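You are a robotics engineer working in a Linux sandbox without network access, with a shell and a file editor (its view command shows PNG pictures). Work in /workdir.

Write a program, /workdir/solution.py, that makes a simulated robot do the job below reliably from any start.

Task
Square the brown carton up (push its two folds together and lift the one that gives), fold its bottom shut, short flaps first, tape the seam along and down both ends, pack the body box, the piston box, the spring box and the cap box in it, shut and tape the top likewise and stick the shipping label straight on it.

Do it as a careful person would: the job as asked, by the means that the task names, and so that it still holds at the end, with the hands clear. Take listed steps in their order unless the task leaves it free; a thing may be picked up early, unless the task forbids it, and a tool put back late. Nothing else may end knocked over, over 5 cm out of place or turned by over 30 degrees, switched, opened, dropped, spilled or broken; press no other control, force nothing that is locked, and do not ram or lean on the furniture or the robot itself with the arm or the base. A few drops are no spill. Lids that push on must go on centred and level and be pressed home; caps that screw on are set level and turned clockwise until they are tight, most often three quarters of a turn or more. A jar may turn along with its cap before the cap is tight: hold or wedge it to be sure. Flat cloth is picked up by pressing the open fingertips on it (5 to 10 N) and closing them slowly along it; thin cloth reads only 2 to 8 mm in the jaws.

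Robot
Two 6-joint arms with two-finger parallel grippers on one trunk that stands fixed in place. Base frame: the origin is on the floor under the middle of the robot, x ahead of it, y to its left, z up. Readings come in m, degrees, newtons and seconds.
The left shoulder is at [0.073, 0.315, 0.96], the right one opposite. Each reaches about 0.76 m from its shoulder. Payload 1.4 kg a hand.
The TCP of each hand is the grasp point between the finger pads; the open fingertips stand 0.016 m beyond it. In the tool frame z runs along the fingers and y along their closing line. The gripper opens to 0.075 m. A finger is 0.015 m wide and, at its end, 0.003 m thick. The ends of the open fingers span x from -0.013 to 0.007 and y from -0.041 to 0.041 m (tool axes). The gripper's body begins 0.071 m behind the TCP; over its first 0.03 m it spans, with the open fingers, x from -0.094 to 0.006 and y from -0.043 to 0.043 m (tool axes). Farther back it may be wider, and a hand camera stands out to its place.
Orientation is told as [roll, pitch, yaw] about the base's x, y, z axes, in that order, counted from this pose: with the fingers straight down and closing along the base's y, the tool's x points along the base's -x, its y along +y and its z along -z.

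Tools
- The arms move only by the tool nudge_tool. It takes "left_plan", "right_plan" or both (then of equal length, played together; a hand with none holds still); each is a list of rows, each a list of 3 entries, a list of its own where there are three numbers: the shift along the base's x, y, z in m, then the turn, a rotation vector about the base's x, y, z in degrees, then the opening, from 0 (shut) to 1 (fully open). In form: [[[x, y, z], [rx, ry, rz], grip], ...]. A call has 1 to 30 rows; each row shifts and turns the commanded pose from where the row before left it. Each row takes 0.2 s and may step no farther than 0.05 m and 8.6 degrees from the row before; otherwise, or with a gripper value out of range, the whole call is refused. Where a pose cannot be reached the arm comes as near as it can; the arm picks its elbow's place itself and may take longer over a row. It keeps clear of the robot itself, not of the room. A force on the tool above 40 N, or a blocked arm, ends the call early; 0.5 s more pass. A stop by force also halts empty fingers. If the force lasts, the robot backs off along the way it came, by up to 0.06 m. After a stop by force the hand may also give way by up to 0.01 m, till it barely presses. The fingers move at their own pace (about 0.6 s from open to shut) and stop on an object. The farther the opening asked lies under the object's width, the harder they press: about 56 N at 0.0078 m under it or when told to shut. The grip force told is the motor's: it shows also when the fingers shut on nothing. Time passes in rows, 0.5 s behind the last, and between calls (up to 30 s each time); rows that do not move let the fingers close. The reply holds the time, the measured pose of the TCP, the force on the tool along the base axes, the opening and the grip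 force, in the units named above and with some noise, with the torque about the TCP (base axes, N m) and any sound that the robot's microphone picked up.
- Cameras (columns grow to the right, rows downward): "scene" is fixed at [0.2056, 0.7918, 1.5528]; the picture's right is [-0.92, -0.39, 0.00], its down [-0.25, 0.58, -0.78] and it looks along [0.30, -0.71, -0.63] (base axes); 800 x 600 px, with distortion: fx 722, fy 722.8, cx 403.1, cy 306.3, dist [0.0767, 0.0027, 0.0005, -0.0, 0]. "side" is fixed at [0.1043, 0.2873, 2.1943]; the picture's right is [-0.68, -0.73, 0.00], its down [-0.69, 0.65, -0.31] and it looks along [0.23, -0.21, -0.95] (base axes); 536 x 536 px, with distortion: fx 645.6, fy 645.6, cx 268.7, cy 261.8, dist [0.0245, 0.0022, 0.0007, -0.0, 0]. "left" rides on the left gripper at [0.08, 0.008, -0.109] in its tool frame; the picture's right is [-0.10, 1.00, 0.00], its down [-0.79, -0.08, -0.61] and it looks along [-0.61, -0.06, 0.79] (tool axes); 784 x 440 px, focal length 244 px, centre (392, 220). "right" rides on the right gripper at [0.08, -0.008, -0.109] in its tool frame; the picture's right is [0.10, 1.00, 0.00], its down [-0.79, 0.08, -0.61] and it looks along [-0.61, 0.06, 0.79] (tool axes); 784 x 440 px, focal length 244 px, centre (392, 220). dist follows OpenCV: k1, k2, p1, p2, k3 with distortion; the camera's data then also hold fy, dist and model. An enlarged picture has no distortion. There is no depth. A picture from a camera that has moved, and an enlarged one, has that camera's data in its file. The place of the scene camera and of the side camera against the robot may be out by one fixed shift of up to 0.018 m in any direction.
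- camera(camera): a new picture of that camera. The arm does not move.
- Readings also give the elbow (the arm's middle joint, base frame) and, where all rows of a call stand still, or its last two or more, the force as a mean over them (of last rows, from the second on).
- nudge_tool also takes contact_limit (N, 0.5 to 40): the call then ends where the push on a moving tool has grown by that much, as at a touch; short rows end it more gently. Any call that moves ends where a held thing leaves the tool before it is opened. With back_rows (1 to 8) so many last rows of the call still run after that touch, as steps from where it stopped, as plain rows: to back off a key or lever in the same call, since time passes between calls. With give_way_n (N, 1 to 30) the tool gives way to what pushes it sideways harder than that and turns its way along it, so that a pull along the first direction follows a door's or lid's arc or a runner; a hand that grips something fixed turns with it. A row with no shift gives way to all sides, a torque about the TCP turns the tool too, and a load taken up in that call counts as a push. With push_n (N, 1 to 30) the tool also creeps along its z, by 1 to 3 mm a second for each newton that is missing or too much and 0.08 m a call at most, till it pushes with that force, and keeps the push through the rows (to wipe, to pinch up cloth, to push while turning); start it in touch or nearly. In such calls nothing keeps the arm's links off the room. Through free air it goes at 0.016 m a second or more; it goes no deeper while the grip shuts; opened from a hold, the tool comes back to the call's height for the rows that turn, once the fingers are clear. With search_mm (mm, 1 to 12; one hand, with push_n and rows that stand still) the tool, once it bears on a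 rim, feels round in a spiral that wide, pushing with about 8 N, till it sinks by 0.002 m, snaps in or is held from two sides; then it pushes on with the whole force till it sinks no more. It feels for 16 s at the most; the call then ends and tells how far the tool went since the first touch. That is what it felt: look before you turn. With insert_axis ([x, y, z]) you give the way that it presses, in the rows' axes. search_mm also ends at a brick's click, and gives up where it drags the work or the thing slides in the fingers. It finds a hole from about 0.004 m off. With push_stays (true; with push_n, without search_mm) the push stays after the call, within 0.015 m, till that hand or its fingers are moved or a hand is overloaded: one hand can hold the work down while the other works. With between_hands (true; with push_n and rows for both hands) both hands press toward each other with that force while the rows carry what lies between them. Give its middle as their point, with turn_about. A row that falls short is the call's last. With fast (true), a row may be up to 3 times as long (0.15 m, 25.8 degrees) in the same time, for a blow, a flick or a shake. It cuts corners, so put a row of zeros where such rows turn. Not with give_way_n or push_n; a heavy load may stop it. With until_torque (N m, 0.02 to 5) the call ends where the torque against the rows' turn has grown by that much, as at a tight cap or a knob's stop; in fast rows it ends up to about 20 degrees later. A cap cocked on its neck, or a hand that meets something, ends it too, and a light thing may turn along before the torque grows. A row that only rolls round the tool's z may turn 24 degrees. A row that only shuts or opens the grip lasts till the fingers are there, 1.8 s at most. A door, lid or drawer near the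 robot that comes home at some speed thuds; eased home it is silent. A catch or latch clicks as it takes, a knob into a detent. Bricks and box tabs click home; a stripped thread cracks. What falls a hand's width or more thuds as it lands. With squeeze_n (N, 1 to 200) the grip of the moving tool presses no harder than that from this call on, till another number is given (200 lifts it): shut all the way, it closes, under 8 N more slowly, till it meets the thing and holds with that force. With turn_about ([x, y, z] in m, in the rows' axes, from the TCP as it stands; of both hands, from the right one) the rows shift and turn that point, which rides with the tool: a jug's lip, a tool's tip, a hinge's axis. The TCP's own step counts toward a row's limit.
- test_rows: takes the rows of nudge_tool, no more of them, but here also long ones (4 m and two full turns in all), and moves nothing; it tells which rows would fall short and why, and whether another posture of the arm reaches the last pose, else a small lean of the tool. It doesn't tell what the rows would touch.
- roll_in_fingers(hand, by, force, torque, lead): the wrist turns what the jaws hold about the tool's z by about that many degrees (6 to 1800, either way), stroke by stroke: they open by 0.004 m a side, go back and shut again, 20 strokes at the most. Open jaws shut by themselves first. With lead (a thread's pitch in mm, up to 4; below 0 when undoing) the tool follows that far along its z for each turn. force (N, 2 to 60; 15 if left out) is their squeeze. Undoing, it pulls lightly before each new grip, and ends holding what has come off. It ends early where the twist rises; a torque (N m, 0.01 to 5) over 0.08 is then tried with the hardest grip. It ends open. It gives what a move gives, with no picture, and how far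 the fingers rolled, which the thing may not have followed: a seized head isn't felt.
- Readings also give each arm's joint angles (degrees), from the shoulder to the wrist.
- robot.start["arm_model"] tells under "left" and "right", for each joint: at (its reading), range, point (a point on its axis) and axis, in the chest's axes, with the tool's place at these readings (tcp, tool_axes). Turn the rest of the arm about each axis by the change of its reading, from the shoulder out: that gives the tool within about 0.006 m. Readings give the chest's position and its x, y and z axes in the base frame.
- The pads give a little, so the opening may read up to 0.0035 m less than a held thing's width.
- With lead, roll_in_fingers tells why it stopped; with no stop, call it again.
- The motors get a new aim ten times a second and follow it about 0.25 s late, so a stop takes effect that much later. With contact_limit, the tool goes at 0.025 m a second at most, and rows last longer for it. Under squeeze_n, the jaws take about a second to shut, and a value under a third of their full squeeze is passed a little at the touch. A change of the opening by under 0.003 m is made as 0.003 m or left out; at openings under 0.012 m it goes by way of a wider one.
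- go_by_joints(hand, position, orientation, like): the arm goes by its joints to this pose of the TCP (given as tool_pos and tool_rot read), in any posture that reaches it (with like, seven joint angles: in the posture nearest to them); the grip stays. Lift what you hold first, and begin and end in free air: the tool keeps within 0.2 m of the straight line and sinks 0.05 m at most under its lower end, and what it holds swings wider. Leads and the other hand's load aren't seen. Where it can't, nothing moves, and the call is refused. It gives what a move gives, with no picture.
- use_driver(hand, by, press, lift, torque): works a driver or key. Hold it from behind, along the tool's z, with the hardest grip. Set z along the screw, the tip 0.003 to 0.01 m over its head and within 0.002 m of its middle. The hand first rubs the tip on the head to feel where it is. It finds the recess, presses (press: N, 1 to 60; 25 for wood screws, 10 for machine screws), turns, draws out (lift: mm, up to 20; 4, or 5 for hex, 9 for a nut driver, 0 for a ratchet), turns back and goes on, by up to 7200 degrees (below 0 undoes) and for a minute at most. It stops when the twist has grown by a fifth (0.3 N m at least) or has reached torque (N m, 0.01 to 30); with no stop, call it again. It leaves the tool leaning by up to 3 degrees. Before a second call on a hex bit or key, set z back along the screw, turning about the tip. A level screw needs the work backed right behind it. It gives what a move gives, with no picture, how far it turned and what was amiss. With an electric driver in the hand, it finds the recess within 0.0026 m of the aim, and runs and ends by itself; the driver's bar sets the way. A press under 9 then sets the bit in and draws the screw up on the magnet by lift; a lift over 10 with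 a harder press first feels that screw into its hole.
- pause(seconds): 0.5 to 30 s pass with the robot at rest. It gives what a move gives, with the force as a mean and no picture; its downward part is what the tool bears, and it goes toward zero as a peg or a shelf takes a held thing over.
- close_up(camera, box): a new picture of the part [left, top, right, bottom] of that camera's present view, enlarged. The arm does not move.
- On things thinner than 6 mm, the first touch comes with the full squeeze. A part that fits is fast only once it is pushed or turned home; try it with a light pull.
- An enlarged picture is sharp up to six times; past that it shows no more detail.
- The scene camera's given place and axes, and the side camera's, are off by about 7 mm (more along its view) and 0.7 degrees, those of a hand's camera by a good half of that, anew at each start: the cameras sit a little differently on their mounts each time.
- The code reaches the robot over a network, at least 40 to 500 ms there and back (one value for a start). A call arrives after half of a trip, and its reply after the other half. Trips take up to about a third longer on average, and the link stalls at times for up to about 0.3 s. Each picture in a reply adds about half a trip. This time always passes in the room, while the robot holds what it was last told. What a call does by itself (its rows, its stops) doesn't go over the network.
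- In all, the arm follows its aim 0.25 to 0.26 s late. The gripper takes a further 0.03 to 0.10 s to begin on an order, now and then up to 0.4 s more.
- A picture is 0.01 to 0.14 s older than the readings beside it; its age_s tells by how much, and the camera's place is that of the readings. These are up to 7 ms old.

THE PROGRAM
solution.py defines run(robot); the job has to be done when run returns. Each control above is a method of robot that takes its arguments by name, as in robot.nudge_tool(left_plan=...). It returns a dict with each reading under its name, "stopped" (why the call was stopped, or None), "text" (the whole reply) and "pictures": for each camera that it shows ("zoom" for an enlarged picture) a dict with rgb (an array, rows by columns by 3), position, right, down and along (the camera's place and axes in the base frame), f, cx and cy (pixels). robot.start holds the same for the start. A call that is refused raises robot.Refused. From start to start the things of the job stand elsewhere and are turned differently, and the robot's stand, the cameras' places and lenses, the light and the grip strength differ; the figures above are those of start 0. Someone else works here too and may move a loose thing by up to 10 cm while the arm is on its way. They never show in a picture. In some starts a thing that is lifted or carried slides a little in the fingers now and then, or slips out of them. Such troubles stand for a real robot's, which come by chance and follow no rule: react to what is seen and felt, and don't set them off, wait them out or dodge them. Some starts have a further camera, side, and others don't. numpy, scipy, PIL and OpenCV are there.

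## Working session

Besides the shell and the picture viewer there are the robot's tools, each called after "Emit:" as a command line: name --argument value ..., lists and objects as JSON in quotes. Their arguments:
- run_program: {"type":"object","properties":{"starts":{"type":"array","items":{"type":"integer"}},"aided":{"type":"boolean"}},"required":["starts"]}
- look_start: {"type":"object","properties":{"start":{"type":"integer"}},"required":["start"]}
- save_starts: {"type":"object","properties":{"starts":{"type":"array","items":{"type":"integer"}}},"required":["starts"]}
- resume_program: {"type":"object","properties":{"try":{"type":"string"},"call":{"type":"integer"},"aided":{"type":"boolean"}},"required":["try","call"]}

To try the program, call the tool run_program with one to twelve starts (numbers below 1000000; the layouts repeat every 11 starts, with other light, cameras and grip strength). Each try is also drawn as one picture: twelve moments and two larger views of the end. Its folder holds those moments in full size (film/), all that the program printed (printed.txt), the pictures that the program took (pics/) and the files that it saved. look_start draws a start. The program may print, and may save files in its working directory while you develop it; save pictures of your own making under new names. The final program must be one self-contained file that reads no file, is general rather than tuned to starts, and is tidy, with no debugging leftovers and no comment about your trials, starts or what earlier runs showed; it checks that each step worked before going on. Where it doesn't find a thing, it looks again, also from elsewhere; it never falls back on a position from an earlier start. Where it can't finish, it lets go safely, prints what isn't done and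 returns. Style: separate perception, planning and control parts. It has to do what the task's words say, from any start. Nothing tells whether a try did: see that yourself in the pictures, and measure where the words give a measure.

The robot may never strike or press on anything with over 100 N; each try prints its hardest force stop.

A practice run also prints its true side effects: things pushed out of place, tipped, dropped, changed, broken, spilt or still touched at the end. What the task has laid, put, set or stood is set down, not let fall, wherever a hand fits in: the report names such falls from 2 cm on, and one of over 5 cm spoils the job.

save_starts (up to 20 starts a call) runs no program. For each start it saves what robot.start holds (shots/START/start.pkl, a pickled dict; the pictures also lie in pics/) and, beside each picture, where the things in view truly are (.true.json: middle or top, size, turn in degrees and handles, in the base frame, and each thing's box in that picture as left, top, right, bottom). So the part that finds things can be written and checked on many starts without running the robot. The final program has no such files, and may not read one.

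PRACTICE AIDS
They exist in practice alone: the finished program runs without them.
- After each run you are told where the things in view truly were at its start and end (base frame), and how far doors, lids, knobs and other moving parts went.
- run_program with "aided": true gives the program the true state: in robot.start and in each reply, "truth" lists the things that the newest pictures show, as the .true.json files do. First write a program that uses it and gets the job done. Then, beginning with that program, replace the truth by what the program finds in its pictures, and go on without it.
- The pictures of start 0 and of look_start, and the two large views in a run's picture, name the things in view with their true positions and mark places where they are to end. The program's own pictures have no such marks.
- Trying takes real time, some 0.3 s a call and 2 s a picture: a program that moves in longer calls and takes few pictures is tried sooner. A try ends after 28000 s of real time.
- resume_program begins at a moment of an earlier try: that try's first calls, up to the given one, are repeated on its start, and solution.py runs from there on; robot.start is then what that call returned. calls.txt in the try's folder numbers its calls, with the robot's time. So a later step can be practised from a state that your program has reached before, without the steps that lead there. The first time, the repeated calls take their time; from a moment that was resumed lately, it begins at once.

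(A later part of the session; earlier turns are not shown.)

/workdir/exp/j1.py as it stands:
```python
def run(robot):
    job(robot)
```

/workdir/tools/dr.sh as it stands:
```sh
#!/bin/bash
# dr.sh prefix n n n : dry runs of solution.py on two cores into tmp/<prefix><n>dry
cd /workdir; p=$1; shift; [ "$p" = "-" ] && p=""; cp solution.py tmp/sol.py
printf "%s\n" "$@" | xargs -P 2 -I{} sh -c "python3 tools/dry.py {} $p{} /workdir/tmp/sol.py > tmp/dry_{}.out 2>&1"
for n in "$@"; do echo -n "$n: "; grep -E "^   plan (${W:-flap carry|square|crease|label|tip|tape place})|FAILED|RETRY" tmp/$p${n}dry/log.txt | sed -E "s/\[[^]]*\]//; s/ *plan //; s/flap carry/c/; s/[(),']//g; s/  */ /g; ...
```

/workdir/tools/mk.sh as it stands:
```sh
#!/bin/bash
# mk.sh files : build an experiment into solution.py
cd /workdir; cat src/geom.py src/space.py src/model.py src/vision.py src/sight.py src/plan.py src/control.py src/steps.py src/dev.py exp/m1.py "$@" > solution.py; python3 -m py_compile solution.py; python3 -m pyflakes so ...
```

```bash
cd /workdir && tools/mk.sh exp/j1.py && time tools/dr.sh - 0 10; grep -n "DEV\|DRY" src/{geom,space,model,vision,sight,plan,control,steps}.py | cut -c1-170
```

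```text
0: square 1.252;c 0 R back 1 0.88;tape place 0.158;c 0 L front 1 1.194;tip 0.28;c 180 R L 1 1.177;tape place -0.178;c 180 L front 1 1.188;crease L 1 0.658;label place 0.166;label 1 -1 0.59; margin  arms 
10: square 0.973;c 0 R back 1 1.156;tape place 0.198;c 0 L front 1 1.194;tip 0.289;c 180 R L 1 1.185;tape place -0.201;c 180 L front 1 1.178;crease L 1 0.677;label place 0.138;label 1 -1 0.51; margin  arms 
src/sight.py:26:        view.call = _N[0]  #DEV
src/sight.py:62:        self.matches, self.frames = matches, frames_of(parts(poses))  #DEV
src/sight.py:85:        FRESH.clear()  #DEV
src/sight.py:106:            log('   search', name, (place * lying).p, heading(place.R[:, 0]), mark)  #DEV
src/sight.py:125:        log('   calibrated', support, 'edge', world.edge, world.edge - world.tray.p[0], 'slit', self._slit(views, world.carton, boxes))  #DEV
src/sight.py:173:        judge(self, name, views, states, fits)  #DEV
src/sight.py:192:        log('   on feeder', len(white), white.mean() if len(white) else 0)  #DEV
src/sight.py:201:        log('   laid', values, support)  #DEV
src/plan.py:96:        log('   plan square', values, mark)  #DEV
src/plan.py:147:    log('   plan stand', values, mark, gun_ease(world, lying_gun(*values[:3]), gun_grasp(1, *values[3:])), values[:2] - (world.edge, home[1]))  #DEV
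src/plan.py:165:    log('   plan turn', values, mark)  #DEV
src/plan.py:197:    log('   plan blank', values, mark)  #DEV
src/plan.py:235:        log('   plan drag', values.round(2), mark)  #DEV
src/plan.py:381:        log('   plan flap carry', values.round(3), kind, judge(*kind, *values)[0])  #DEV
src/plan.py:455:        log('   plan tip', values.round(2), mark)  #DEV
src/plan.py:472:        log('   plan shift', values.round(), np.round(move, 2), mark)  #DEV
src/plan.py:537:        log('   plan pack', name, quarter, values.round(3), mark)  #DEV
src/plan.py:564:    log('   plan goods turn', name, values.round(3), mark)  #DEV
src/plan.py:615:        log('   plan fold', values.round(2), mark)  #DEV
src/plan.py:712:        log('   plan crease', kind, values.round(3), mark)  #DEV
src/plan.py:749:        log('   plan tape', values.round(2), mark)  #DEV
src/plan.py:765:        log('   plan tape place', values.round(2), mark)  #DEV
src/plan.py:820:        log('   plan label', kind, values.round(1), mark)  #DEV
src/plan.py:837:        log('   plan label place', values.round(2), mark)  #DEV
src/plan.py:856:    log('   plan look', values.round(2), mark)  #DEV
src/plan.py:882:    log('   plan survey', hand, len(options))  #DEV
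src/control.py:95:        log('   ! regain', _N[0], hand, hand not in self.astray, self.pose(hand).gap(self.goal[hand][0]))  #DEV
src/control.py:105:        GIVE.append((hand, np.degrees(torque / JOINT_STIFFNESS), step, np.linalg.norm(jacobian(hand, q, np.zeros(3))[:3] @ (torque / JOINT_STIFFNESS)))
src/control.py:136:        LAG[:] = [easing, {hand: self.order[hand].gap(self._told(hand))[0] for hand in ends if self.load[hand]}]  #DEV
src/control.py:168:        trace(self, ways)  #DEV
src/control.py:220:            if DRY: going = [hand for hand in going if self.tip(hand)[2] > TABLE_Z + 0.001]  #DEV
src/control.py:263:        if gap < 0.012: log('   !! route gap', round(gap, 3), list(ways))  #DEV
src/control.py:286:        seen(self, reply)  #DEV
src/steps.py:36:                log('!! RETRY', _N[0], step.__name__, trouble)  #DEV
src/steps.py:94:                gauge(self)  #DEV
src/steps.py:96:            log('!! RETRY', _N[0], 'survey', agreed)  #DEV
src/steps.py:125:            log('   ! moved', name, distance, angle)  #DEV
src/steps.py:222:            log('   blank off', distance, angle)  #DEV
src/steps.py:251:            log('   ledge', ledge)  #DEV
src/steps.py:252:            if 0.0018 < ledge < 0.0062 or DRY:
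src/steps.py:277:        log('   table', table, plan.floor)  #DEV
src/steps.py:287:            if arms.pose('right').gap(plan.fold(start))[0] > 0.02 and not DRY:
src/steps.py:319:            self.mark('blank')  #DEV
src/steps.py:362:        log('   flap grip', arms.width(hand))  #DEV
src/steps.py:363:        if not 0.001 < arms.width(hand) < 0.009 and not DRY:
src/steps.py:466:            if strength > 2.6: spy(arms)  #DEV
src/steps.py:467:            log('        goal', goal, 'fold', fold, 'shift', round(1000 * (shift @ axis)), 'strength', strength, 'low', [round(1000 * r[1]) for r in reac
src/steps.py:468:            if (fold > goal + 18 or max(abs(low) for _, low in reached.values()) > 0.02) and not DRY:
src/steps.py:514:            log('   creased', plan.fold(arms.pose(hand)))  #DEV
src/steps.py:517:        spy(arms)  #DEV
src/steps.py:593:        if not 0.04 < arms.width('left') < 0.054 and not DRY:
src/steps.py:604:        log('   held', _N[0], name, (patch & self.patch).sum() / max(1, (patch | self.patch).sum()), self.patch.sum(), T.get(name, {}).get('tilt'))  #DEV
src/steps.py:616:        if arms.pose('left').p[2] > hand.p[2] + 0.012 and not DRY:
src/steps.py:695:        log('        roller', 1000 * place, 'shift', 1000 * plan.shift)  #DEV
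src/steps.py:696:        if np.linalg.norm(miss) > 0.02 and not DRY:
src/steps.py:711:            if arms.heard('rip') or DRY:
src/steps.py:736:            log('        tilt', tilt, 1000 * (plan.rim.inv() * arms.tip('right')))  #DEV
src/steps.py:737:            if arms.heard('snap') or DRY:
src/steps.py:761:        self.watch()  #DEV
src/steps.py:776:        self.look_label('d')  #DEV
src/steps.py:818:        log('   label goal', plan.goal.p, heading(plan.goal.R[:, 0]))  #DEV
src/steps.py:826:        self.mark('shifted')  #DEV
src/steps.py:828:        self.look_label('f')  #DEV
src/steps.py:833:        self.look_label('g')  #DEV
src/steps.py:854:            self.mark('creased')  #DEV
src/steps.py:860:        self.mark('long%d' % flap[1])  #DEV
src/steps.py:865:        self.mark('short%d' % end)  #DEV
src/steps.py:867:        self.mark('turned%d' % end)  #DEV
src/steps.py:872:        self.mark('over')  #DEV
src/steps.py:881:    def mark(self, name):  #DEV
src/steps.py:882:        CP[0](name)  #DEV
src/steps.py:884:    def look_label(self, name):  #DEV
src/steps.py:885:        t = T['shipping label']; zoom(self.arms, 'scene', self.arms.tip('right') if name < 'f' else rim_of(self.world.carton)[0].p if self.world.standing
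src/steps.py:886:        t = T['shipping label']; log('   label', name, t.get('centre'), t.get('yaw'), t.get('tilt'), t.get('foot_top_z'))  #DEV
src/steps.py:888:    def watch(self, name=None):  #DEV
src/steps.py:889:        arms = self.arms; t = T.get('red tape gun', {'centre': Z}); g = arms.pose('right') * self.gun_in_hand  #DEV
src/steps.py:890:        zoom(arms, 'scene', self.world.carton * BODY_MIDDLE + 0.07 * Z, 0.17, 'z%03d' % _N[0])  #DEV
real	2m19.545s
user	4m30.062s
sys	0m0.122s
```

```bash
cd /workdir && sed -n 1,470p src/steps.py
```

```text
# ---------------------------------------------------------------------------
# Control: the steps of the job
# ---------------------------------------------------------------------------

GUN_WEIGHT, CARTON_WEIGHT, GOODS_WEIGHT = 4.0, 1.0, 1.0
GOODS_SQUEEZE, FULL_SQUEEZE = 32, 200
SPRING_BACK, HOLDS = 56.0, 3
# For each end that is to come up: how the carton best lies before, as its heading, and the leeway in x, y and that heading.
HANDY = {-1: (30, (-0.03, 0.01), (-0.06, -0.02), (-12, 15)), 1: (-42, (0, 0.08), (-0.05, 0.06), (-8, 10))}


class Packer:
    def __init__(self, robot):
        self.arms, self.world = Arms(robot), World()
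        self.eyes = Eyes(self.arms, self.world)
        self.stand = self.taping_grasp = self.gun_in_hand = self.seam_hold = self.patch = None
        self.taken = None  # the thing in a hand: its name, where it lay and how it is held
        self.maybe = []  # further states (pose, opening, flaps) that a mishap may have left the carton in

    # Mishaps

    def attempt(self, step, *args, tries=3):
        """Do a step; after a mishap, let go and do it again."""
        for count in range(1, tries + 1):
            try:
                if count > 1:
                    self.let_go()
                self.maybe = []
                return step(*args)
            except Failed as trouble:
                if count == tries:
                    raise
                print('Trying again:', trouble)
                log('!! RETRY', _N[0], step.__name__, trouble)  #DEV

    def let_go(self):
        """Take the hands off the work, put back what they hold, and see how the carton stands."""
        arms, world = self.arms, self.world
        arms.point, stopped_at = dict.fromkeys(SIDE, FINGERTIP), {hand: arms.pose(hand) for hand in SIDE}
        arms.load.update({hand: None for hand in SIDE if arms.held[hand] is None or arms.width(hand) < 0.01})
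        arms.move(**stopped_at)
        for hand in SIDE:
            if arms.held[hand] is not None:
                arms.set_grip(hold=6, **{hand: 0})
            if arms.held[hand] is None or arms.width(hand) < 0.01:
                arms.held[hand] = arms.load[hand] = None
                arms.move(grips={hand: min(1.0, (arms.width(hand) + 0.02) / FULL_OPENING)}, hold=3, squeeze_n=FULL_SQUEEZE)
        self.withdraw(**{hand: 0.02 * Z - 0.04 * arms.pose(hand).R[:, 2] if hand in arms.idle() else 0.05 * Z for hand in SIDE})
        self.eyes.follow('carton', *self.maybe)
        arms.travel(world.room(), **{hand: REST[hand] for hand in arms.idle()})
        if self.taken:
            self.put_back(stopped_at, *self.taken)
        self.find('carton', *self.maybe)

    def put_back(self, stopped_at, name, place, grasp):
        """Return a thing to where it lay, or see where it is if it has left the hand."""
        arms, hand = self.arms, 'right' if name == 'gun' else 'left'
        if arms.held[hand] is None:
            self.taken = None
            below = stopped_at[hand] * grasp.inv()
            self.world.note(name, Pose((*below.p[:2], place.p[2]), rot(Z, heading(below.R[:, 0]))))
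            self.find(name, (place, self.world.opening, self.world.flaps))
        elif name == 'gun':
            self.put_gun(place)
        else:
            self.return_goods(name, place, grasp)
        arms.travel(self.world.room(), **REST)

    # Looking and getting about

    def survey(self):
        """Find all things, and tune the cameras and the arms to each other on them; anew if one is moved meanwhile."""
        arms, eyes, world, views = self.arms, self.eyes, self.world, []
        for lookout in LOOKOUTS:
            arms.travel(UNKNOWN_ROOM, **lookout)
            views += eyes.take(*eyes.cameras.fixed, *SIDE)
            missing = eyes.discover(views)
            if not missing:
                break
        else:
            raise Failed('the %s is not to be seen' % missing[0])
        arms.travel(world.room(), **REST)
        for _ in range(3):
            for hand in SIDE:
                for pose in plan_survey(world, hand, arms.joints(hand), 12):
                    arms.travel(world.room(), **{hand: pose})
                    views += eyes.take(hand)
                arms.travel(world.room(), **{hand: REST[hand]})
            agreed = eyes.calibrate(views)
            views = eyes.take(*eyes.cameras.fixed, *SIDE)
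            if not eyes.review(['carton', 'gun', 'label', *GOODS], views) and agreed:
                gauge(self)  #DEV
                return
            log('!! RETRY', _N[0], 'survey', agreed)  #DEV
        raise Failed('the pictures do not agree')

    def find(self, name, *states):
        """See where a thing is; where it does not show, look again from elsewhere."""
        arms, world = self.arms, self.world
        if self.eyes.follow(name, *states):
            return
        idle, target = arms.idle(), world.things()[name].p
        arms.travel(world.room(), **{hand: REST[hand] for hand in idle})
        if self.eyes.follow(name, *states):
            return
        for hand in idle:
            arms.travel(world.room(), **{hand: plan_look(world.room(), hand, target, target + (-0.14, 0.2 * SIDE[hand], 0.27), arms.shape(hand))})
            found = self.eyes.follow(name, *states)
            arms.travel(world.room(), **{hand: REST[hand]})
            if found:
                return
        raise Failed('the %s is not to be seen' % name)

    def close_in(self, name, go, within=0.005):
        """Plan and go near a thing by `go`, and anew if it is then seen elsewhere. Gives what `go` gives."""
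        for _ in range(4):
            before, plan = self.world.things()[name], go()
            goals = dict(self.arms.goal)
            self.find(name)
            distance, angle = before.gap(self.world.things()[name])
            if distance + 0.001 * angle < within and all(goals[hand] is self.arms.goal[hand] for hand in SIDE):
                return plan
            log('   ! moved', name, distance, angle)  #DEV
        raise Failed('the %s does not stay in place' % name)

    def approach(self, grips, **goals):
        """Travel to free poses near the given ones; each goal is a pose and the way to stand off from it."""
        room = self.world.room()
        self.arms.travel(room, **{hand: standing_off(room, hand, *goal, hand_spheres(grips[hand] * FULL_OPENING)) for hand, goal in goals.items()},
                         grips=grips)

    def withdraw(self, **shifts):
        """Take the hands off the work, each about this way."""
        arms, room = self.arms, self.world.room()
        arms.move(**{hand: standing_off(room, hand, arms.goal[hand][0], shift, arms.shape(hand)) for hand, shift in shifts.items()}, step=0.02)

    # The tape gun

    def take_gun(self, grasp):
        arms, world = self.arms, self.world
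        self.close_in('gun', lambda: arms.travel(world.room(), right=(world.gun * grasp).shifted(0.075 * Z), grips={'right': GUN_GRIP}), 0.012)
        hand = world.gun * grasp
        arms.move(right=[hand.shifted(0.05 * Z), hand], step=0.02)
        arms.settle('right', within=0.003)
        arms.set_grip(right=0)
        if not 0.014 < arms.width('right') < 0.03:
            raise Failed('the tape gun is not in the hand')
        self.gun_in_hand = arms.pose('right').inv() * world.gun
        arms.held['right'] = placed(self.gun_in_hand, GUN_SPHERES)
        arms.load['right'] = self.gun_in_hand.p, GUN_WEIGHT
        self.taken, world.gun = ('gun', world.gun, grasp), None
        arms.move(right=[arms.pose('right').shifted(0.02 * Z), hand.shifted(0.085 * Z)], step=0.015)

    def put_gun(self, pose):
        arms, world = self.arms, self.world
        hand = pose * self.gun_in_hand.inv()
        arms.travel(world.room(), right=hand.shifted(0.085 * Z))
        arms.move(right=hand.shifted(0.012 * Z), step=0.02)
        arms.settle('right', within=0.004)
        arms.load['right'] = self.gun_in_hand.p, 0.0
        arms.move(right=hand, step=0.005)
        arms.load['right'] = arms.held['right'] = self.taken = None
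        world.gun = pose
        arms.set_grip(right=GUN_GRIP)
        arms.move(right=hand.shifted(0.075 * Z))
        self.find('gun')

    def move_gun(self, grasp, place):
        self.take_gun(grasp)
        self.put_gun(place)

    def turn_gun_round(self):
        """Leave the gun at its stand, where the hand can take it the way round that taping needs."""
        world = self.world

        def go():
            world.gun_home = world.gun
            self.stand, self.taping_grasp = plan_gun_stand(world)
            place, grasp = plan_gun_turn(world, self.taping_grasp)
            self.arms.travel(world.room(), REST['left'], (world.gun * grasp).shifted(0.075 * Z), {'left': 0, 'right': GUN_GRIP})
            return grasp, place

        self.attempt(self.move_gun, *self.close_in('gun', go, 0.015))
        self.attempt(self.move_gun, self.taping_grasp, self.stand)

    def put_gun_back(self):
        world = self.world
        self.find('carton')
        place, grasp = plan_gun_turn(world, self.taping_grasp)
        self.attempt(self.move_gun, self.taping_grasp, place)
        self.attempt(self.move_gun, grasp, world.gun_home)

    # Squaring the carton up

    def drag_blank(self, goal):
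        arms, world = self.arms, self.world

        def go():
            plan = Dragging.plan(world, goal)
            arms.travel(world.room(), **{hand: plan.hand(hand, 0, 0.05) for hand in SIDE}, grips={'left': 0, 'right': 0})
            return plan

        plan = self.close_in('carton', go, 0.01)
        arms.move(**{hand: [plan.hand(hand, 0, 0.005), (plan.hand(hand, 0), -5 * Z)] for hand in SIDE}, step=0.015)
        shares = np.linspace(0, 1, 9)
        ways = {hand: [plan.hand(hand, share) for share in shares] for hand in SIDE}
        arms.move(**{hand: [(b, -5 * Z + 2.2 * (b.p - a.p) / (a.gap(b)[0] + 1e-4)) for a, b in zip(way, way[1:])]
                     for hand, way in ways.items()}, step=0.012)
        here = {hand: arms.pose(hand) for hand in SIDE}
        arms.move(**{hand: [(pose, -3 * Z), pose.shifted(0.05 * Z)] for hand, pose in here.items()})
        world.carton = goal
        self.find('carton')

    def place_blank(self):
        world = self.world
        self.find('carton')
        goal = plan_blank(world)
        for _ in range(4):
            distance, angle = (world.carton * Pose(BLANK_MIDDLE)).gap(goal * Pose(BLANK_MIDDLE))
            log('   blank off', distance, angle)  #DEV
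            if distance < 0.009 and angle < 4:
                return
            self.drag_blank(goal)

    def lift_fold(self, plan, openings, pinned):
        """Lead the right-hand fold along its arc, pushed toward the other fold at first. The pinning hand leans out of the way."""
        def force(opening):
            radial = rot(Y, -opening) @ X
            return plan.carton.R @ (min(3.0, 0.5 + opening / 14) * cross(radial, Y) - np.interp(opening, (0, 25, 50, 100), (5, 4, 2, 0)) * radial)

        def pin(opening):
            lean = np.interp(opening, (20, 32), (0, plan.lean - plan.first_lean))
            axes, along = rot(plan.carton.R[:, 0], lean) @ pinned.R, plan.carton.R[:, 0]
            return touching(pinned * FINGERTIP, axes), plan.pin_force(plan.first_lean + lean) - 0.5 * (force(opening) @ along) * along

        self.arms.point['right'] = OUTER_TIP
        self.arms.move([pin(opening) for opening in openings], [(plan.fold(opening), force(opening)) for opening in openings], step=0.01)
        self.arms.point['right'] = FINGERTIP

    def pin_blank(self, plan, table):
        """Slide the left fingertips over the lower flap's edge till they meet the upper flap, and press the lower one down."""
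        arms, height = self.arms, 0.0068
        for _ in range(3):
            inward = plan.carton.R @ Y
            arms.move([arms.pose('left').shifted(0.016 * Z), plan.pin(-0.012, table + 0.02), plan.pin(-0.012, table + height)], step=0.006)
            arms.settle('left')
            arms.move(plan.pin(0.007, table + height), step=0.004)
            ledge = arms.feel_down('left', drift=0.8 * inward)[0] - TABLE_Z - table
            log('   ledge', ledge)  #DEV
            if 0.0018 < ledge < 0.0062 or DRY:
                arms.move(left=(arms.pose('left'), plan.pin_force(plan.first_lean)))
                return arms.goal['left'][0]
            height += 0.0015 if ledge < 0.004 else -0.0015
            arms.move(left=arms.pose('left').shifted(0.004 * Z - 0.01 * inward))
            self.eyes.follow('carton')
            plan.carton = self.world.carton
        raise Failed('the finger does not find the lower flap')

    def open_blank(self):
        arms, world = self.arms, self.world
        beside = vec(0.014, 0, 0)

        def go():
            plan = Squaring.plan(world)
            arms.travel(world.room(), plan.pin(-0.025, 0.06), plan.fold(2, beside + 0.07 * Z), grips={'left': 0, 'right': 1})
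            return plan

        plan = self.close_in('carton', go, 0.008)
        plan.carton = world.carton
        arms.move(plan.pin(-0.025, 0.011), plan.fold(2, beside + 0.012 * Z), step=0.015)
        arms.settle('left', 'right', within=0.003)
        arms.point['right'] = OUTER_TIP
        table, plan.floor = np.subtract(arms.feel_down('left', 'right'), TABLE_Z)
        arms.point['right'] = FINGERTIP
        log('   table', table, plan.floor)  #DEV
        arms.move(right=(plan.fold(2, beside), -Z))
        pinned = self.pin_blank(plan, table)
        self.eyes.follow('carton')
        plan.carton = world.carton
        start = max(2.0, world.opening - 8)
        if start > 2:
            arms.move(right=[plan.fold(opening, beside) for opening in np.linspace(2, start, 4)], step=0.02)
        if start < 20:
            arms.move(right=(plan.fold(start), plan.carton.R @ vec(-5, 0, -1.5)), step=0.005)
            if arms.pose('right').gap(plan.fold(start))[0] > 0.02 and not DRY:
                raise Failed('the blank slides away')
            self.lift_fold(plan, np.linspace(start, 24, 5)[1:], pinned)
            self.eyes.follow('carton', (world.carton, 21, {}))
            if world.opening < 8 or self.eyes.support < 0.7:
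                self.lift_fold(plan, [16, 8, 2], pinned)
                world.opening = 2.0
                raise Failed('the carton did not open')
            start = 24
        self.over_bend(plan, start, pinned)

    def over_bend(self, plan, start, pinned):
        """Bend the walls well past square, as they spring back, till they stay square."""
        arms, world = self.arms, self.world
        for _ in range(3):
            self.lift_fold(plan, [start + 4, start + 8, *np.linspace(start + 8, 138, 9)[1:]], pinned)
            arms.wait(12)
            arms.move(right=[plan.fold(opening) for opening in np.linspace(138, 90, 5)[1:]] + [plan.fold(85, (0.025, 0, 0.01))], step=0.02)
            world.opening, self.maybe = 88, [(world.carton, opening, {}) for opening in (65, 40, 15)]
            self.eyes.follow('carton', *self.maybe)
            if world.opening > 85 or world.carton.gap(plan.carton)[0] > 0.02:
                break
            start = world.opening - 10
        arms.push(left=-1 * Z)
        arms.move(arms.pose('left').shifted(0.03 * Z).backed(0.04), plan.fold(85, (0.04, 0, 0.05)))
        self.find('carton', *self.maybe)
        if world.opening < 82:
            raise Failed('the carton does not stay square')

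    def square_up(self):
        if self.world.opening < 8:
            self.place_blank()
            self.mark('blank')  #DEV
        self.open_blank()

    # Turning the carton over

    def bring(self, x, y, seam, end):
        """Stand the carton here with this end up, if need be by way of other places."""
        world, goal = self.world, standing_pose(x, y, seam, end)
        kind = FlapCarrying if world.goods else FlapSliding
        anywhere = range(0, 360, 45), [(-0.03, 0.12), (-0.08, 0.08), (-30, 30)]
        legs = []

        def go():
            plan, mark = kind.plan(world, goal, end)
            if mark < 0.1 and 'anywhere' not in legs:
                (plan, mark), leg = kind.plan(world, goal, end, *anywhere), 'anywhere'
                if mark < 0.05 and not world.standing() and 'slide' not in legs:
                    bearing, *slack = HANDY[end]
                    turn = rot(Z, bearing - heading(-end * world.carton.R[:, 1]))
                    handy = Pose(world.carton * BODY_MIDDLE, turn @ world.carton.R) * Pose(-BODY_MIDDLE)
                    slide, slide_mark = FlapSliding.plan(world, handy, end, (0,), slack)
                    if slide_mark > mark:
                        plan, leg = slide, 'slide'
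            else:
                leg = 'direct'
            hand = plan.hand_name
            self.arms.travel(world.room(), **{OTHER[hand]: REST[OTHER[hand]], hand: plan.hand(0, 0, 0.05)}, grips={hand: FLAP_GRIP})
            return plan, leg

        while len(legs) < 5:
            plan, leg = self.close_in('carton', go, 0.007)
            self.carry_by_flap(plan)
            legs.append(leg)
            distance, angle = (world.carton * Pose(BODY_MIDDLE)).gap(plan.goal * Pose(BODY_MIDDLE))
            if leg == 'direct' and distance < 0.025 and angle < 10:
                return
        raise Failed('the carton does not get to its place')

    def carry_by_flap(self, plan):
        arms, world, hand = self.arms, self.world, plan.hand_name
        arms.move(**{hand: plan.hand(0, 0)}, step=0.015)
        arms.settle(hand, within=0.002)
        arms.move(**{hand: plan.hand(0, 0.0006 * np.linalg.norm(plan.early))}, grips={hand: 0}, hold=3)
        log('   flap grip', arms.width(hand))  #DEV
        if not 0.001 < arms.width(hand) < 0.009 and not DRY:
            raise Failed('the flap is not in the hand')
        arms.load[hand], self.maybe = (plan.grasp.inv().p, CARTON_WEIGHT), [(pose, world.opening, world.flaps) for pose in (world.carton, plan.goal)]
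        arms.move(**{hand: [plan.hand(share) for share in np.linspace(0, 1, 13)]}, step=0.02)
        arms.settle(hand, within=0.003)
        arms.load[hand] = None
        arms.move(**{hand: plan.hand(1, -0.001)}, step=0.008)
        arms.set_grip(**{hand: FLAP_GRIP})
        arms.move(**{hand: plan.hand(1, 0, 0.05)}, step=0.02)
        world.carton = plan.goal
        self.withdraw(**{hand: -0.025 * plan.hand(1, 0).R[:, 2]})
        self.find('carton', *self.maybe[:1])

    def pinch(self, plan, stages, squeeze=8.0, **pace):
        """Go through stages (stage, lift, distance from the walls) with the carton between the hands."""
        hands = [plan.hands(*stage) for stage in stages]
        self.arms.move([(left, -squeeze * across) for left, _, across in hands], [(right, squeeze * across) for _, right, across in hands], **pace)

    def pinch_carton(self, kind, *args):
        arms, world = self.arms, self.world

        def go():
            plan = kind.plan(world, *args)
            left, right, across = plan.hands(0)
            self.approach({'left': 1, 'right': 1}, left=(left, 0.015 * Z + 0.025 * across), right=(right, 0.015 * Z - 0.025 * across))
            return plan

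        plan = self.close_in('carton', go)
        left, right, across = plan.hands(0)
        arms.point = {'left': pad_of(left.R, -across), 'right': pad_of(right.R, across)}
        self.maybe = [(pose, world.opening, world.flaps) for pose in (world.carton, plan.body(90) * plan.carton)]
        self.pinch(plan, [(0, 0, 0.008)], 0, step=0.015)
        arms.settle('left', 'right', within=0.002)
        self.pinch(plan, [(0,)], 1.5, step=0.004)
        self.pinch(plan, [(0,)])
        return plan

    def leave_carton(self, plan):
        self.pinch(plan, [(90, -0.002, 0), (90, 0, 0.012)], 0, step=0.008)
        self.arms.point = {hand: FINGERTIP for hand in SIDE}
        self.world.carton, across = plan.body(90) * plan.carton, plan.hands(90)[2]
        self.withdraw(left=0.015 * Z + 0.02 * across, right=0.015 * Z - 0.02 * across)
        self.find('carton', *self.maybe[:1])

    def tip_over(self):
        """Lay the carton from its open end on to a short wall."""
        arms, plan = self.arms, self.pinch_carton(Tipping)
        arms.load = {hand: (arms.point[hand], CARTON_WEIGHT / 2) for hand in SIDE}
        for first, last, lift in ((0, 8, 0.0), (8, 30, 0.0), (30, plan.CREST, 0.002), (plan.CREST, 70, 0.002), (70, 90, 0.003)):
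            self.pinch(plan, [(tilt, lift) for tilt in np.linspace(first, last, 8)[1:]], step=0.01)
        arms.load = {hand: None for hand in SIDE}
        self.pinch(plan, [(90, -0.005)], step=0.004)
        self.leave_carton(plan)
        if self.world.standing():
            raise Failed('the carton did not tip over')

    def shift_carton(self, goal):
        for _ in range(3):
            carton = self.world.carton
            if np.linalg.norm(carton * BODY_MIDDLE - goal * BODY_MIDDLE) < 0.015 and abs(wrap(heading(carton.R[:, 0]) - heading(goal.R[:, 0]), 180)) < 7:
                return
            plan = self.pinch_carton(Shifting, goal)
            self.pinch(plan, [(stage,) for stage in np.linspace(0, 90, 7)], step=0.01, turn=3)
            self.leave_carton(plan)

    # Folding

    def reach_flaps(self, kind, last, **radii):
        """Plan the folding of two flaps and bring the hands to them."""
        arms, world = self.arms, self.world

        def go():
            plan, _ = kind.plan(world, last)
            self.approach({hand: opening / FULL_OPENING for hand, opening in plan.OPENINGS.items()},
                          **{hand: (plan.hand(hand, plan.first[hand], 0.008, radii.get(hand)), 0.02 * plan.rim.R @ plan.way(hand)) for hand in SIDE})
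            return plan

        plan = self.close_in('carton', go, 0.01)
        plan.rim = rim_of(world.carton)[0]
        arms.move(**{hand: plan.hand(hand, plan.first[hand], 0.008, radii.get(hand)) for hand in SIDE}, step=0.012)
        arms.settle('left', 'right', within=0.003)
        return plan

    def bend(self, plan, hands, steady=None, fold=None):
        """Fold the flaps of these hands, always aiming a little beyond where they have got to.
        `steady` holds the pose and the force of the other hand if that stays; it takes up the push."""
        arms, first = self.arms, min(plan.first[hand] for hand in hands)
        fold = fold or first - 8
        shift, strength, axis, higher = np.zeros(3), 0.9, plan.rim.R @ plan.AXIS, dict.fromkeys(hands, 0.0)
        for _ in range(40):
            goal = min(fold + 12, plan.last)
            keys = {hand: (plan.hand(hand, goal, 0, plan.radius(goal) + higher[hand]).shifted(shift),
                           strength * np.clip((goal - first) / 20, 0, 1) * plan.push(hand, (fold + goal) / 2)) for hand in hands}
            if steady:
                push = axis @ keys[hands[0]][1]
                keys[OTHER[hands[0]]] = steady[0], steady[1] - push * axis - 0.6 * max(0.0, abs(push) - 4) * Z
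            arms.move(**keys, hold=15 if strength > 2 else 0)
            if steady:
                shift = axis * (axis @ (arms.touch(OTHER[hands[0]]) - steady[0] * FINGERTIP))
            reached = {hand: plan.reached(hand, arms.touch(hand) - shift) for hand in hands}
            higher = {hand: np.clip(0.8 * higher[hand] + 0.6 * reached[hand][1], -0.008, 0.012) for hand in hands}
            fold = np.mean([reached[hand][0] for hand in hands])
            strength = np.clip(strength + 0.018 * (goal - fold), 0.5, 2.7)
            if strength > 2.6: spy(arms)  #DEV
            log('        goal', goal, 'fold', fold, 'shift', round(1000 * (shift @ axis)), 'strength', strength, 'low', [round(1000 * r[1]) for r in reached.values()])  #DEV
            if (fold > goal + 18 or max(abs(low) for _, low in reached.values()) > 0.02) and not DRY:
                raise Failed('the fingers slip off the flap')
            if fold > plan.last - 5:
```

```bash
cd /workdir && sed -n 470,891p src/steps.py
```

```text
            if fold > plan.last - 5:
                return
        raise Failed('a flap does not fold')

    def fold_short_flaps(self):
        arms, world = self.arms, self.world
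        last = 143 if rim_of(world.carton)[1] < 0 else 138
        if world.opening < 80:
            raise Failed('the carton is not square')
        plan = self.reach_flaps(ShortFolding, last)
        self.maybe = self.with_flaps(X, (30, 30), (75, 75))
        self.bend(plan, list(SIDE))
        for k in range(HOLDS):
            if k:
                self.bend(plan, list(SIDE), fold=78)
            arms.wait(3)
            arms.move(*([plan.hand(hand, fold) for fold in np.linspace(last, 68, 5)[1:]] for hand in SIDE), step=0.006)
        world.flaps.update({upper_flap(world.carton, way): last - SPRING_BACK for way in (X, -X)})
        self.withdraw(left=0.02 * Z, right=0.02 * Z)
        self.find('carton')

    def with_flaps(self, axis, *pairs):
        """States of the carton with the left and right upper flaps along this axis of the rim at these folds."""
        world = self.world
        flaps = [upper_flap(world.carton, side_way(rim_of(world.carton)[0], axis, hand)) for hand in SIDE]
        return [(world.carton, world.opening, {**world.flaps, **dict(zip(flaps, pair))}) for pair in pairs]

    def crease(self, flap):
        arms, world = self.arms, self.world

        def go():
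            plan = Creasing.plan(world, flap)
            hand = plan.hand_name
            arms.travel(world.room(), **{OTHER[hand]: REST[OTHER[hand]], hand: plan.hand(0, 0.06)}, grips={hand: FLAP_GRIP})
            return plan

        plan = self.close_in('carton', go, 0.007)
        hand, plan.carton, self.maybe = plan.hand_name, world.carton, self.with_flaps(Y, (0, 25))
        arms.move(**{hand: plan.hand(0)}, step=0.015)
        arms.settle(hand, within=0.002)
        arms.set_grip(**{hand: 0})
        arms.point[hand] = plan.hand(30).inv() * (rim_of(world.carton)[0] * (0.03 * side_way(rim_of(world.carton)[0], Y, 'right')))
        arms.move(**{hand: [(plan.hand(fold), -8 * Z) for fold in np.linspace(0, plan.LAST, 6)]}, turn=3)
        for more in (4, 8, 12):
            log('   creased', plan.fold(arms.pose(hand)))  #DEV
            if plan.fold(arms.pose(hand)) < plan.LAST:
                arms.move(**{hand: (plan.hand(plan.LAST + more), -8 * Z)}, turn=2)
        spy(arms)  #DEV
        arms.wait(6)
        arms.move(**{hand: [(plan.hand(40), -4 * Z), plan.hand(28)]}, turn=3)
        arms.point[hand], world.flaps[flap] = FINGERTIP, 28
        arms.set_grip(**{hand: FLAP_GRIP})
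        arms.move(**{hand: plan.hand(28, 0.06)}, step=0.02)
        arms.travel(world.room(), **{hand: REST[hand]})
        self.find('carton')

    def fold_long_flaps(self):
        arms, world = self.arms, self.world
        plan = self.reach_flaps(LongFolding, 90, left=LongFolding.BRACE)
        flaps = {hand: upper_flap(world.carton, plan.way(hand)) for hand in SIDE}
        self.maybe = self.with_flaps(Y, (0, 20), (0, 50), (50, 50), (90, 90))
        self.bend(plan, ['right'], (plan.hand('left', plan.first['left'] + 8, 0, plan.BRACE), NO_FORCE))
        world.flaps[flaps['right']] = 90
        inward = -plan.rim.R @ plan.way('right')
        arms.push(left=NO_FORCE, right=-8 * Z)
        hook = arms.pose('right')
        hook = hook.shifted((FULL_OPENING - plan.HOOK) / 2 * np.sign(hook.R[:, 1] @ inward) * hook.R[:, 1])
        arms.move((arms.pose('left'), -4 * inward), (hook, 4 * inward - 8 * Z), {'right': plan.HOOK / FULL_OPENING}, step=0.005)
        arms.move(arms.pose('left').shifted(0.006 * inward), (arms.pose('right'), -9 * Z), step=0.012)
        self.eyes.follow('carton')
        plan.rim = rim_of(world.carton)[0]
        arms.move(plan.hand('left', plan.first['left'], 0.006), step=0.012)
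        self.bend(plan, ['left'], (arms.pose('right'), -9 * Z))
        arms.push(left=-9 * Z, right=-9 * Z)
        world.flaps[flaps['left']] = 90
        self.eyes.follow('carton')
        plan.rim = rim_of(world.carton)[0]
        arms.wait(12)
        arms.move(left=[plan.hand('left', fold, 0.004) for fold in (70, 50, 30)], step=0.015)
        world.flaps[flaps['left']] = 48
        self.eyes.follow('carton')
        plan.rim = rim_of(world.carton)[0]
        self.withdraw(left=plan.rim.R @ (0.02 * plan.way('left') + 0.015 * Z))
        arms.travel(world.room(), left=plan.seam_hand(40, 0.012)[0].shifted(0.015 * Z), grips={'left': SEAM_OPENING / FULL_OPENING})
        extra = {}
        for fold in np.linspace(40, 90, 6):
            pose, push = plan.seam_hand(fold)
            arms.steer({'left': (pose, 6.0 * push * max(0, fold - 52) / 38)}, extra, 4.0)
        self.seam_hold = plan.seam_hand(90)[0]
        arms.move(left=(self.seam_hold, -15 * Z))
        world.flaps.update({upper_flap(world.carton, way): 90 for way in (X, -X, Y, -Y)})
        arms.push(right=NO_FORCE)
        arms.move(right=arms.pose('right').shifted(0.008 * Z - 0.012 * inward))
        self.withdraw(right=0.035 * Z - 0.02 * inward)
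        self.eyes.follow('carton')

    def hold_seam(self):
        """Press on flaps that are shut already."""
        arms, world = self.arms, self.world

        def go():
            pose = LongFolding.plan(world, 90)[0].seam_hand(90)[0]
            arms.travel(world.room(), left=pose.shifted(0.04 * Z), grips={'left': SEAM_OPENING / FULL_OPENING})
            return pose

        self.seam_hold = self.close_in('carton', go, 0.008)
        arms.move(left=[self.seam_hold.shifted(0.004 * Z), (self.seam_hold, -15 * Z)], step=0.012)

    # Packing

    def take_goods(self, name, grasp):
        arms, world, before = self.arms, self.world, self.world.goods[name]

        def go():
            if before.gap(world.goods[name])[0] > 0.02:
                raise Failed('the %s has been moved' % name)
            arms.travel(world.room(), left=(world.goods[name] * grasp).shifted(0.05 * Z), grips={'left': GOODS_WIDE / FULL_OPENING})

        self.close_in(name, go, 0.012)
        hand = world.goods[name] * grasp
        arms.move(left=[hand.shifted(0.04 * Z), hand], step=0.015)
        arms.settle('left', within=0.002)
        arms.move(grips={'left': 0}, hold=6, squeeze_n=GOODS_SQUEEZE)
        if not 0.04 < arms.width('left') < 0.054 and not DRY:
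            raise Failed('the %s is not in the hand' % name)
        self.taken, self.patch = (name, world.goods.pop(name), grasp), self.eyes.patch('left', name, grasp.inv())
        arms.held['left'], arms.load['left'] = placed(grasp.inv(), GOODS_SPHERES), (grasp.inv().p, GOODS_WEIGHT)
        arms.move(left=hand.shifted(0.055 * Z), step=0.015)
        self.check_goods()

    def slid(self):
        """Whether the held box no longer lies in the fingers as it was taken."""
        name, _, grasp = self.taken
        patch = self.eyes.patch('left', name, grasp.inv())
        log('   held', _N[0], name, (patch & self.patch).sum() / max(1, (patch | self.patch).sum()), self.patch.sum(), T.get(name, {}).get('tilt'))  #DEV
        return (patch & self.patch).sum() < 0.6 * (patch | self.patch).sum()

    def check_goods(self):
        if self.slid():
            raise Failed('the box has slid in the fingers')

    def leave_goods(self, hand, sink, opening):
        """From this pose, lower the held box on to what is under it and let go."""
        arms = self.arms
        if arms.pose('left').p[2] < hand.p[2] + 0.012:
            arms.settle('left', within=0.002)
        if arms.pose('left').p[2] > hand.p[2] + 0.012 and not DRY:
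            raise Failed('the box does not go down')
        arms.load['left'] = None
        arms.move(left=hand.shifted(-sink * Z), step=0.005)
        arms.move(grips={'left': opening / FULL_OPENING}, hold=3, squeeze_n=FULL_SQUEEZE)
        arms.held['left'] = self.taken = None

    def return_goods(self, name, place, grasp):
        """Put the held box back. One that hangs from the fingers is set on its far end and laid flat from there."""
        arms, hand, ahead = self.arms, place * grasp, -np.sign(grasp.p[1]) * place.R[:, 1]
        if self.slid():
            arms.held['left'] = np.vstack([arms.held['left'], [(*(arms.pose('left').R[2] * -depth), 0.025) for depth in (0.03, 0.06)]])
            arms.travel(self.world.room(), left=hand.shifted(0.04 * ahead + 0.09 * Z))
            arms.move(left=hand.shifted(0.04 * ahead + 0.055 * Z), step=0.015)
            arms.move(left=[hand.shifted(0.025 * ahead + 0.04 * Z), hand.shifted(0.008 * ahead + 0.02 * Z)], step=0.005, squeeze_n=8)
        else:
            arms.travel(self.world.room(), left=hand.shifted(0.055 * Z))
        arms.move(left=hand.shifted(0.008 * Z), step=0.006)
        self.leave_goods(hand.shifted(0.008 * Z), 0.009, FULL_OPENING)
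        arms.move(left=hand.shifted(0.05 * Z))
        self.world.goods[name] = place
        self.find(name)

    def pack(self, name, quarter):
        arms, world = self.arms, self.world
        if world.holds(name):
            return
        self.find('carton')
        self.eyes.review([other for other in GOODS if not world.holds(other)], self.eyes.look(name))
        plan, _ = Packing.plan(world, name, quarter)
        facing, mark = plan_goods_grasp(world, name, plan.hold)
        if mark < 0.2:
            place, grasp = plan_goods_turn(world, name, plan.hold)
            self.take_goods(name, grasp)
            arms.move(left=(place * grasp).shifted(0.055 * Z), step=0.02)
            self.check_goods()
            arms.move(left=(place * grasp).shifted(0.008 * Z), step=0.02)
            self.leave_goods(arms.goal['left'][0], 0.009, GOODS_WIDE)
            arms.move(left=(place * grasp).shifted(0.05 * Z))
            world.goods[name] = place
            self.find(name)
            facing, mark = plan_goods_grasp(world, name, plan.hold)
        self.take_goods(name, goods_grasp(facing, *plan.hold))
        way = [plan.box(share) * plan.grasp for share in np.linspace(0, 1, 7)]
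        arms.travel(world.room(), left=way[0].shifted(0.01 * Z))
        before = world.carton
        self.eyes.follow('carton')
        if before.gap(world.carton)[0] > 0.01:
            raise Failed('the carton has moved')
        try:
            arms.move(left=way[:2], step=0.015)
            arms.settle('left', within=0.002)
            self.check_goods()
            arms.move(left=way[2:], step=0.012)
            self.check_goods()
            self.leave_goods(way[-1], plan.HOVER + 0.002, GOODS_NARROW)
        except Failed:
            arms.move(left=[pose for pose in way[::-1] if pose.p[2] > arms.pose('left').p[2]] + [way[0].shifted(0.01 * Z)], step=0.02)
            raise
        world.goods[name] = plan.rest
        arms.move(left=way[:0:-1], step=0.02)
        self.eyes.follow(name)
        self.eyes.follow('carton')

    def pack_all(self):
        self.arms.travel(self.world.room(), right=REST['right'])
        for name, quarter in zip(GOODS, itertools.product((1, -1), repeat=2)):
            self.attempt(self.pack, name, quarter, tries=5)
        self.world.goods = {}

    # Taping

    def roll(self, plan, *stations, step=0.006, **keys):
        """Lead the roller through stations (place, height, force in the rim's axes). Gives its miss at the last one."""
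        way = [(plan.hand(place, height), plan.rim.R @ force) for place, height, force in stations]
        self.arms.move(right=way, step=step, **keys)
        place = plan.rim.inv() * self.arms.tip('right')
        miss = place - plan.shift - (stations[-1][0], 0, stations[-1][1])
        plan.shift[1] = np.clip(plan.shift[1] - 0.6 * place[1], -0.01, 0.01)
        log('        roller', 1000 * place, 'shift', 1000 * plan.shift)  #DEV
        if np.linalg.norm(miss) > 0.02 and not DRY:
            raise Failed('the roller has left its way')
        return miss

    def tape_far_end(self, plan):
        """Roll the tape up the far end and on to the top. The roller takes the corner lightly, or it would jump."""
        arms, wall, top, foot = self.arms, -plan.END, plan.TOP, -plan.DROP
        arms.travel(self.world.room(), right=plan.hand(wall - 0.025, foot + 0.03))
        arms.move(right=plan.hand(wall - 0.012, foot), step=0.015)
        arms.settle('right', within=0.002)
        hold, force = arms.goal['left']
        self.roll(plan, (wall, foot, 2 * X))
        arms.heard('rip')
        for press in (4.5, 6.0):
            plan.shift[0] += self.roll(plan, (wall, foot, press * X), (wall, -0.015, press * X), left=(hold, force - 2 * plan.rim.R[:, 0]))[0]
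            if arms.heard('rip') or DRY:
                break
            self.roll(plan, (wall, foot, X))
        else:
            raise Failed('the tape does not take')
        self.roll(plan, (wall, -0.015, 1.5 * X), left=(hold, force))
        self.roll(plan, (wall - 0.002, -0.003, NO_FORCE), (wall, top + 0.003, NO_FORCE), (wall + 0.01, top + 0.008, NO_FORCE), (wall + 0.022, top + 0.006, NO_FORCE))
        arms.settle('right', within=0.002)
        if self.roll(plan, (wall + 0.024, top, -2.5 * Z))[0] < -0.008:
            raise Failed('the roller is not on the top')
        plan.shift[2] += self.roll(plan, (wall + 0.027, top, -5 * Z), (-0.05, top, -6.5 * Z))[2]

    def tape_near_end(self, plan):
        """Take the roller round the near corner, roll the tape down that end and tip the blade into it."""
        arms, wall, top, foot = self.arms, plan.END, plan.TOP, -plan.DROP
        hold, force = arms.goal['left']
        plan.shift[2] += self.roll(plan, (wall - 0.024, top, -Z))[2]
        self.roll(plan, (wall - 0.01, top + 0.004, -0.5 * Z), (wall + 0.004, top, NO_FORCE), (wall + 0.009, -0.004, NO_FORCE), (wall + 0.009, -0.022, NO_FORCE))
        arms.settle('right', within=0.002)
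        plan.shift[0] += self.roll(plan, (wall, -0.022, -2 * X))[0]
        self.roll(plan, (wall, -0.023, -4.5 * X), (wall, -0.04, -4.5 * X), left=(hold, force + 2 * plan.rim.R[:, 0]))
        self.roll(plan, (wall, foot, -4.5 * X))
        arms.heard('snap')
        for tilt, press in ((50, 3.0), (46, 3.0), (42, 3.0), (38, 3.5), (34, 4.5), (28, 4.5)):
            arms.move(right=(plan.hand(wall + 0.0004 * (46 - tilt), foot, tilt), -press * plan.rim.R[:, 0]), turn=1.5)
            log('        tilt', tilt, 1000 * (plan.rim.inv() * arms.tip('right')))  #DEV
            if arms.heard('snap') or DRY:
                break
        else:
            raise Failed('the tape is not cut')
        arms.push(left=force, right=NO_FORCE)
        arms.move(right=[plan.hand(wall + 0.03, foot, tilt), plan.hand(wall + 0.035, top + 0.025, tilt)], step=0.015)

    def tape_seam(self):
        arms, world = self.arms, self.world
        self.take_gun(self.taping_grasp)
        plan, _ = Taping.plan(world, self.gun_in_hand.inv(), self.seam_hold)
        arms.point['right'] = self.gun_in_hand * ROLLER
        self.tape_far_end(plan)
        arms.push(left=-2 * Z)
        lifted = arms.pose('left').shifted(0.03 * Z)
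        arms.move(left=[lifted, plan.steady.shifted(0.03 * Z), plan.steady.shifted(0.004 * Z), (plan.steady, -14 * Z)], grips={'left': 0}, step=0.02)
        for place, press in ((0.0, 6.5), (0.05, 6.0), (plan.END - 0.024, 5.0)):
            self.roll(plan, (place, plan.TOP, -press * Z))
        self.tape_near_end(plan)
        arms.point['right'] = FINGERTIP
        arms.push(left=-1 * Z)
        arms.move(left=arms.pose('left').shifted(0.05 * Z))
        self.put_gun(self.stand)
        self.find('carton', *self.with_flaps(Y, (50, 50)))
        self.watch()  #DEV
        if self.long_folds()['left'][1] < 75:
            raise Failed('the tape does not hold')

    # The label

    def take_label(self, plan):
        """Lift the tab with the lower finger till it lies along the pad, bring the upper finger down on it, and peel the label off."""
        arms, gap, pitch = self.arms, plan.GAP, plan.pitches[0] - 3
        arms.move(right=[plan.taking(-0.02, -0.005, gap), plan.taking(0, -0.007, gap)], step=0.008)
        arms.settle('right')
        arms.move(right=[plan.peeling(plan.TAB, slope, gap) for slope in np.linspace(0, pitch, 4)[1:]], step=0.004)
        for opening in (0.04, 0.027, 0.015):
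            arms.move(right=plan.peeling(plan.TAB, pitch, opening), grips={'right': opening / FULL_OPENING}, step=0.005)
        arms.set_grip(right=0)
        self.look_label('d')  #DEV
        free = plan.peeling(2 * LABEL_HALF[1], pitch)
        arms.move(right=[plan.peeling(2 * plan.TAB, pitch), free, free.shifted(0.04 * Z)], step=0.008)
        arms.held['right'] = np.array([(x, 0, z, 0.02) for x in (-0.02, 0.02) for z in (0.04, 0.07, 0.1)])

    def lay_label(self, plan):
        arms, hanging = self.arms, plan.pitches[1] + 14
        arms.travel(self.world.room(), right=plan.laying(hanging, 0.04))
        if self.eyes.on_feeder():
            raise Failed('the label has stayed on its feeder')
        arms.move(right=plan.laying(hanging, 0.012), step=0.01)
        arms.settle('right')
        arms.held['right'] = None
        arms.move(right=[plan.laying(slope) for slope in np.linspace(hanging, 0, 6)], step=0.004)
        arms.travel(self.world.room(), left=plan.rub(0, plan.PIN + 0.01, 0.03))
        arms.move(left=[plan.rub(0, plan.PIN, 0.012), plan.rub(0, plan.PIN, 0.003), (plan.rub(0, plan.PIN), -6 * Z)], step=0.008, hold=3)
        freed = plan.laying(0, 0, 0.014)
        arms.move(right=freed, grips={'right': 0.014 / FULL_OPENING}, hold=3)
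        arms.move(right=freed.shifted(plan.goal.R @ vec(0, -0.035, -0.004)), step=0.003)
        arms.move(right=arms.goal['right'][0].shifted(plan.goal.R @ vec(0.03, -0.01, 0.015)))
        arms.travel(self.world.room(), right=REST['right'])

    def press_label(self, plan):
        """Press the label on spot by spot; rubbing would drag the carton along."""
        arms = self.arms
        for side in (1, -1):
            spots = [(0.02 * side, side * y) for y in np.linspace(0.0475, -0.0475, 6)]
            for spot in spots:
                arms.move(left=[plan.rub(*spot, 0.008), plan.rub(*spot), (plan.rub(*spot), -5 * Z), (plan.rub(*spot), -5 * Z), plan.rub(*spot, 0.008)], step=0.012)
        self.withdraw(left=0.04 * Z)

    def place_label(self):
        world = self.world

        def go():
            plan = Labelling.plan(world)
            self.arms.travel(world.room(), REST['left'], plan.taking(-0.025, 0.01, plan.GAP), {'left': 0, 'right': plan.GAP / FULL_OPENING})
            return plan

        self.find('carton')
        plan = self.close_in('label', go, 0.008)
        plan.label = world.label
        log('   label goal', plan.goal.p, heading(plan.goal.R[:, 0]))  #DEV
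        self.take_label(plan)
        self.lay_label(plan)
        return plan

    def stick_label(self):
        arms, world = self.arms, self.world
        self.attempt(self.shift_carton, Labelling.place(world))
        self.mark('shifted')  #DEV
        plan = self.attempt(self.place_label)
        self.look_label('f')  #DEV
        arms.push(left=NO_FORCE)
        arms.move(left=arms.pose('left').shifted(0.01 * Z))
        self.press_label(plan)
        arms.travel(world.room(), left=REST['left'])
        self.look_label('g')  #DEV
        laid = self.eyes.laid_label(plan.goal)
        if laid is None:
            raise Failed('the label is not on the carton')
        if laid.gap(plan.goal)[0] > 0.008:
            plan.goal = laid
            arms.travel(world.room(), left=plan.rub(0, 0, 0.03))
            self.press_label(plan)

    # The whole job

    def long_folds(self):
        """For each hand, the upper long flap on its side and that flap's fold."""
        world = self.world
        flaps = {hand: upper_flap(world.carton, side_way(rim_of(world.carton)[0], Y, hand)) for hand in SIDE}
        return {hand: (flap, world.flaps.get(flap, 0.0)) for hand, flap in flaps.items()}

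    def seal(self):
        (_, left), (flap, right) = self.long_folds().values()
        if flap[1] > 0 and right < 15:
            self.crease(flap)
            self.mark('creased')  #DEV
        if min(left, right) < 75:
            self.fold_long_flaps()
        else:
            self.maybe = self.with_flaps(Y, (50, 50))
            self.hold_seam()
        self.mark('long%d' % flap[1])  #DEV
        self.tape_seam()

    def shut_end(self, end):
        self.attempt(self.fold_short_flaps)
        self.mark('short%d' % end)  #DEV
        self.attempt(self.bring, *Taping.place(self.world, self.taping_grasp, end))
        self.mark('turned%d' % end)  #DEV
        self.attempt(self.seal, tries=4)

    def turn_over(self):
        self.attempt(lambda: self.world.standing() and self.tip_over(), tries=4)
        self.mark('over')  #DEV
        self.attempt(self.bring, *work_place(self.world, 1))

    def steps(self):
        return [('survey', self.survey), ('gun', self.turn_gun_round), ('square', lambda: self.attempt(self.square_up, tries=6)),
                ('up', lambda: self.attempt(self.bring, *work_place(self.world, -1))),
                ('bottom', lambda: self.shut_end(-1)), ('placed', self.turn_over), ('packed', self.pack_all), ('top', lambda: self.shut_end(1)),
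                ('label', self.stick_label), ('home', self.put_gun_back), ('rest', lambda: self.arms.travel(self.world.room(), **REST))]

    def mark(self, name):  #DEV
        CP[0](name)  #DEV

    def look_label(self, name):  #DEV
        t = T['shipping label']; zoom(self.arms, 'scene', self.arms.tip('right') if name < 'f' else rim_of(self.world.carton)[0].p if self.world.standing() else self.arms.tip('left') if name == 'f' else np.array(t['centre']), 0.09 if name < 'f' else 0.13, 'l%s%03d' % (name, _N[0]))  #DEV
        t = T['shipping label']; log('   label', name, t.get('centre'), t.get('yaw'), t.get('tilt'), t.get('foot_top_z'))  #DEV

    def watch(self, name=None):  #DEV
        arms = self.arms; t = T.get('red tape gun', {'centre': Z}); g = arms.pose('right') * self.gun_in_hand  #DEV
        zoom(arms, 'scene', self.world.carton * BODY_MIDDLE + 0.07 * Z, 0.17, 'z%03d' % _N[0])  #DEV
```

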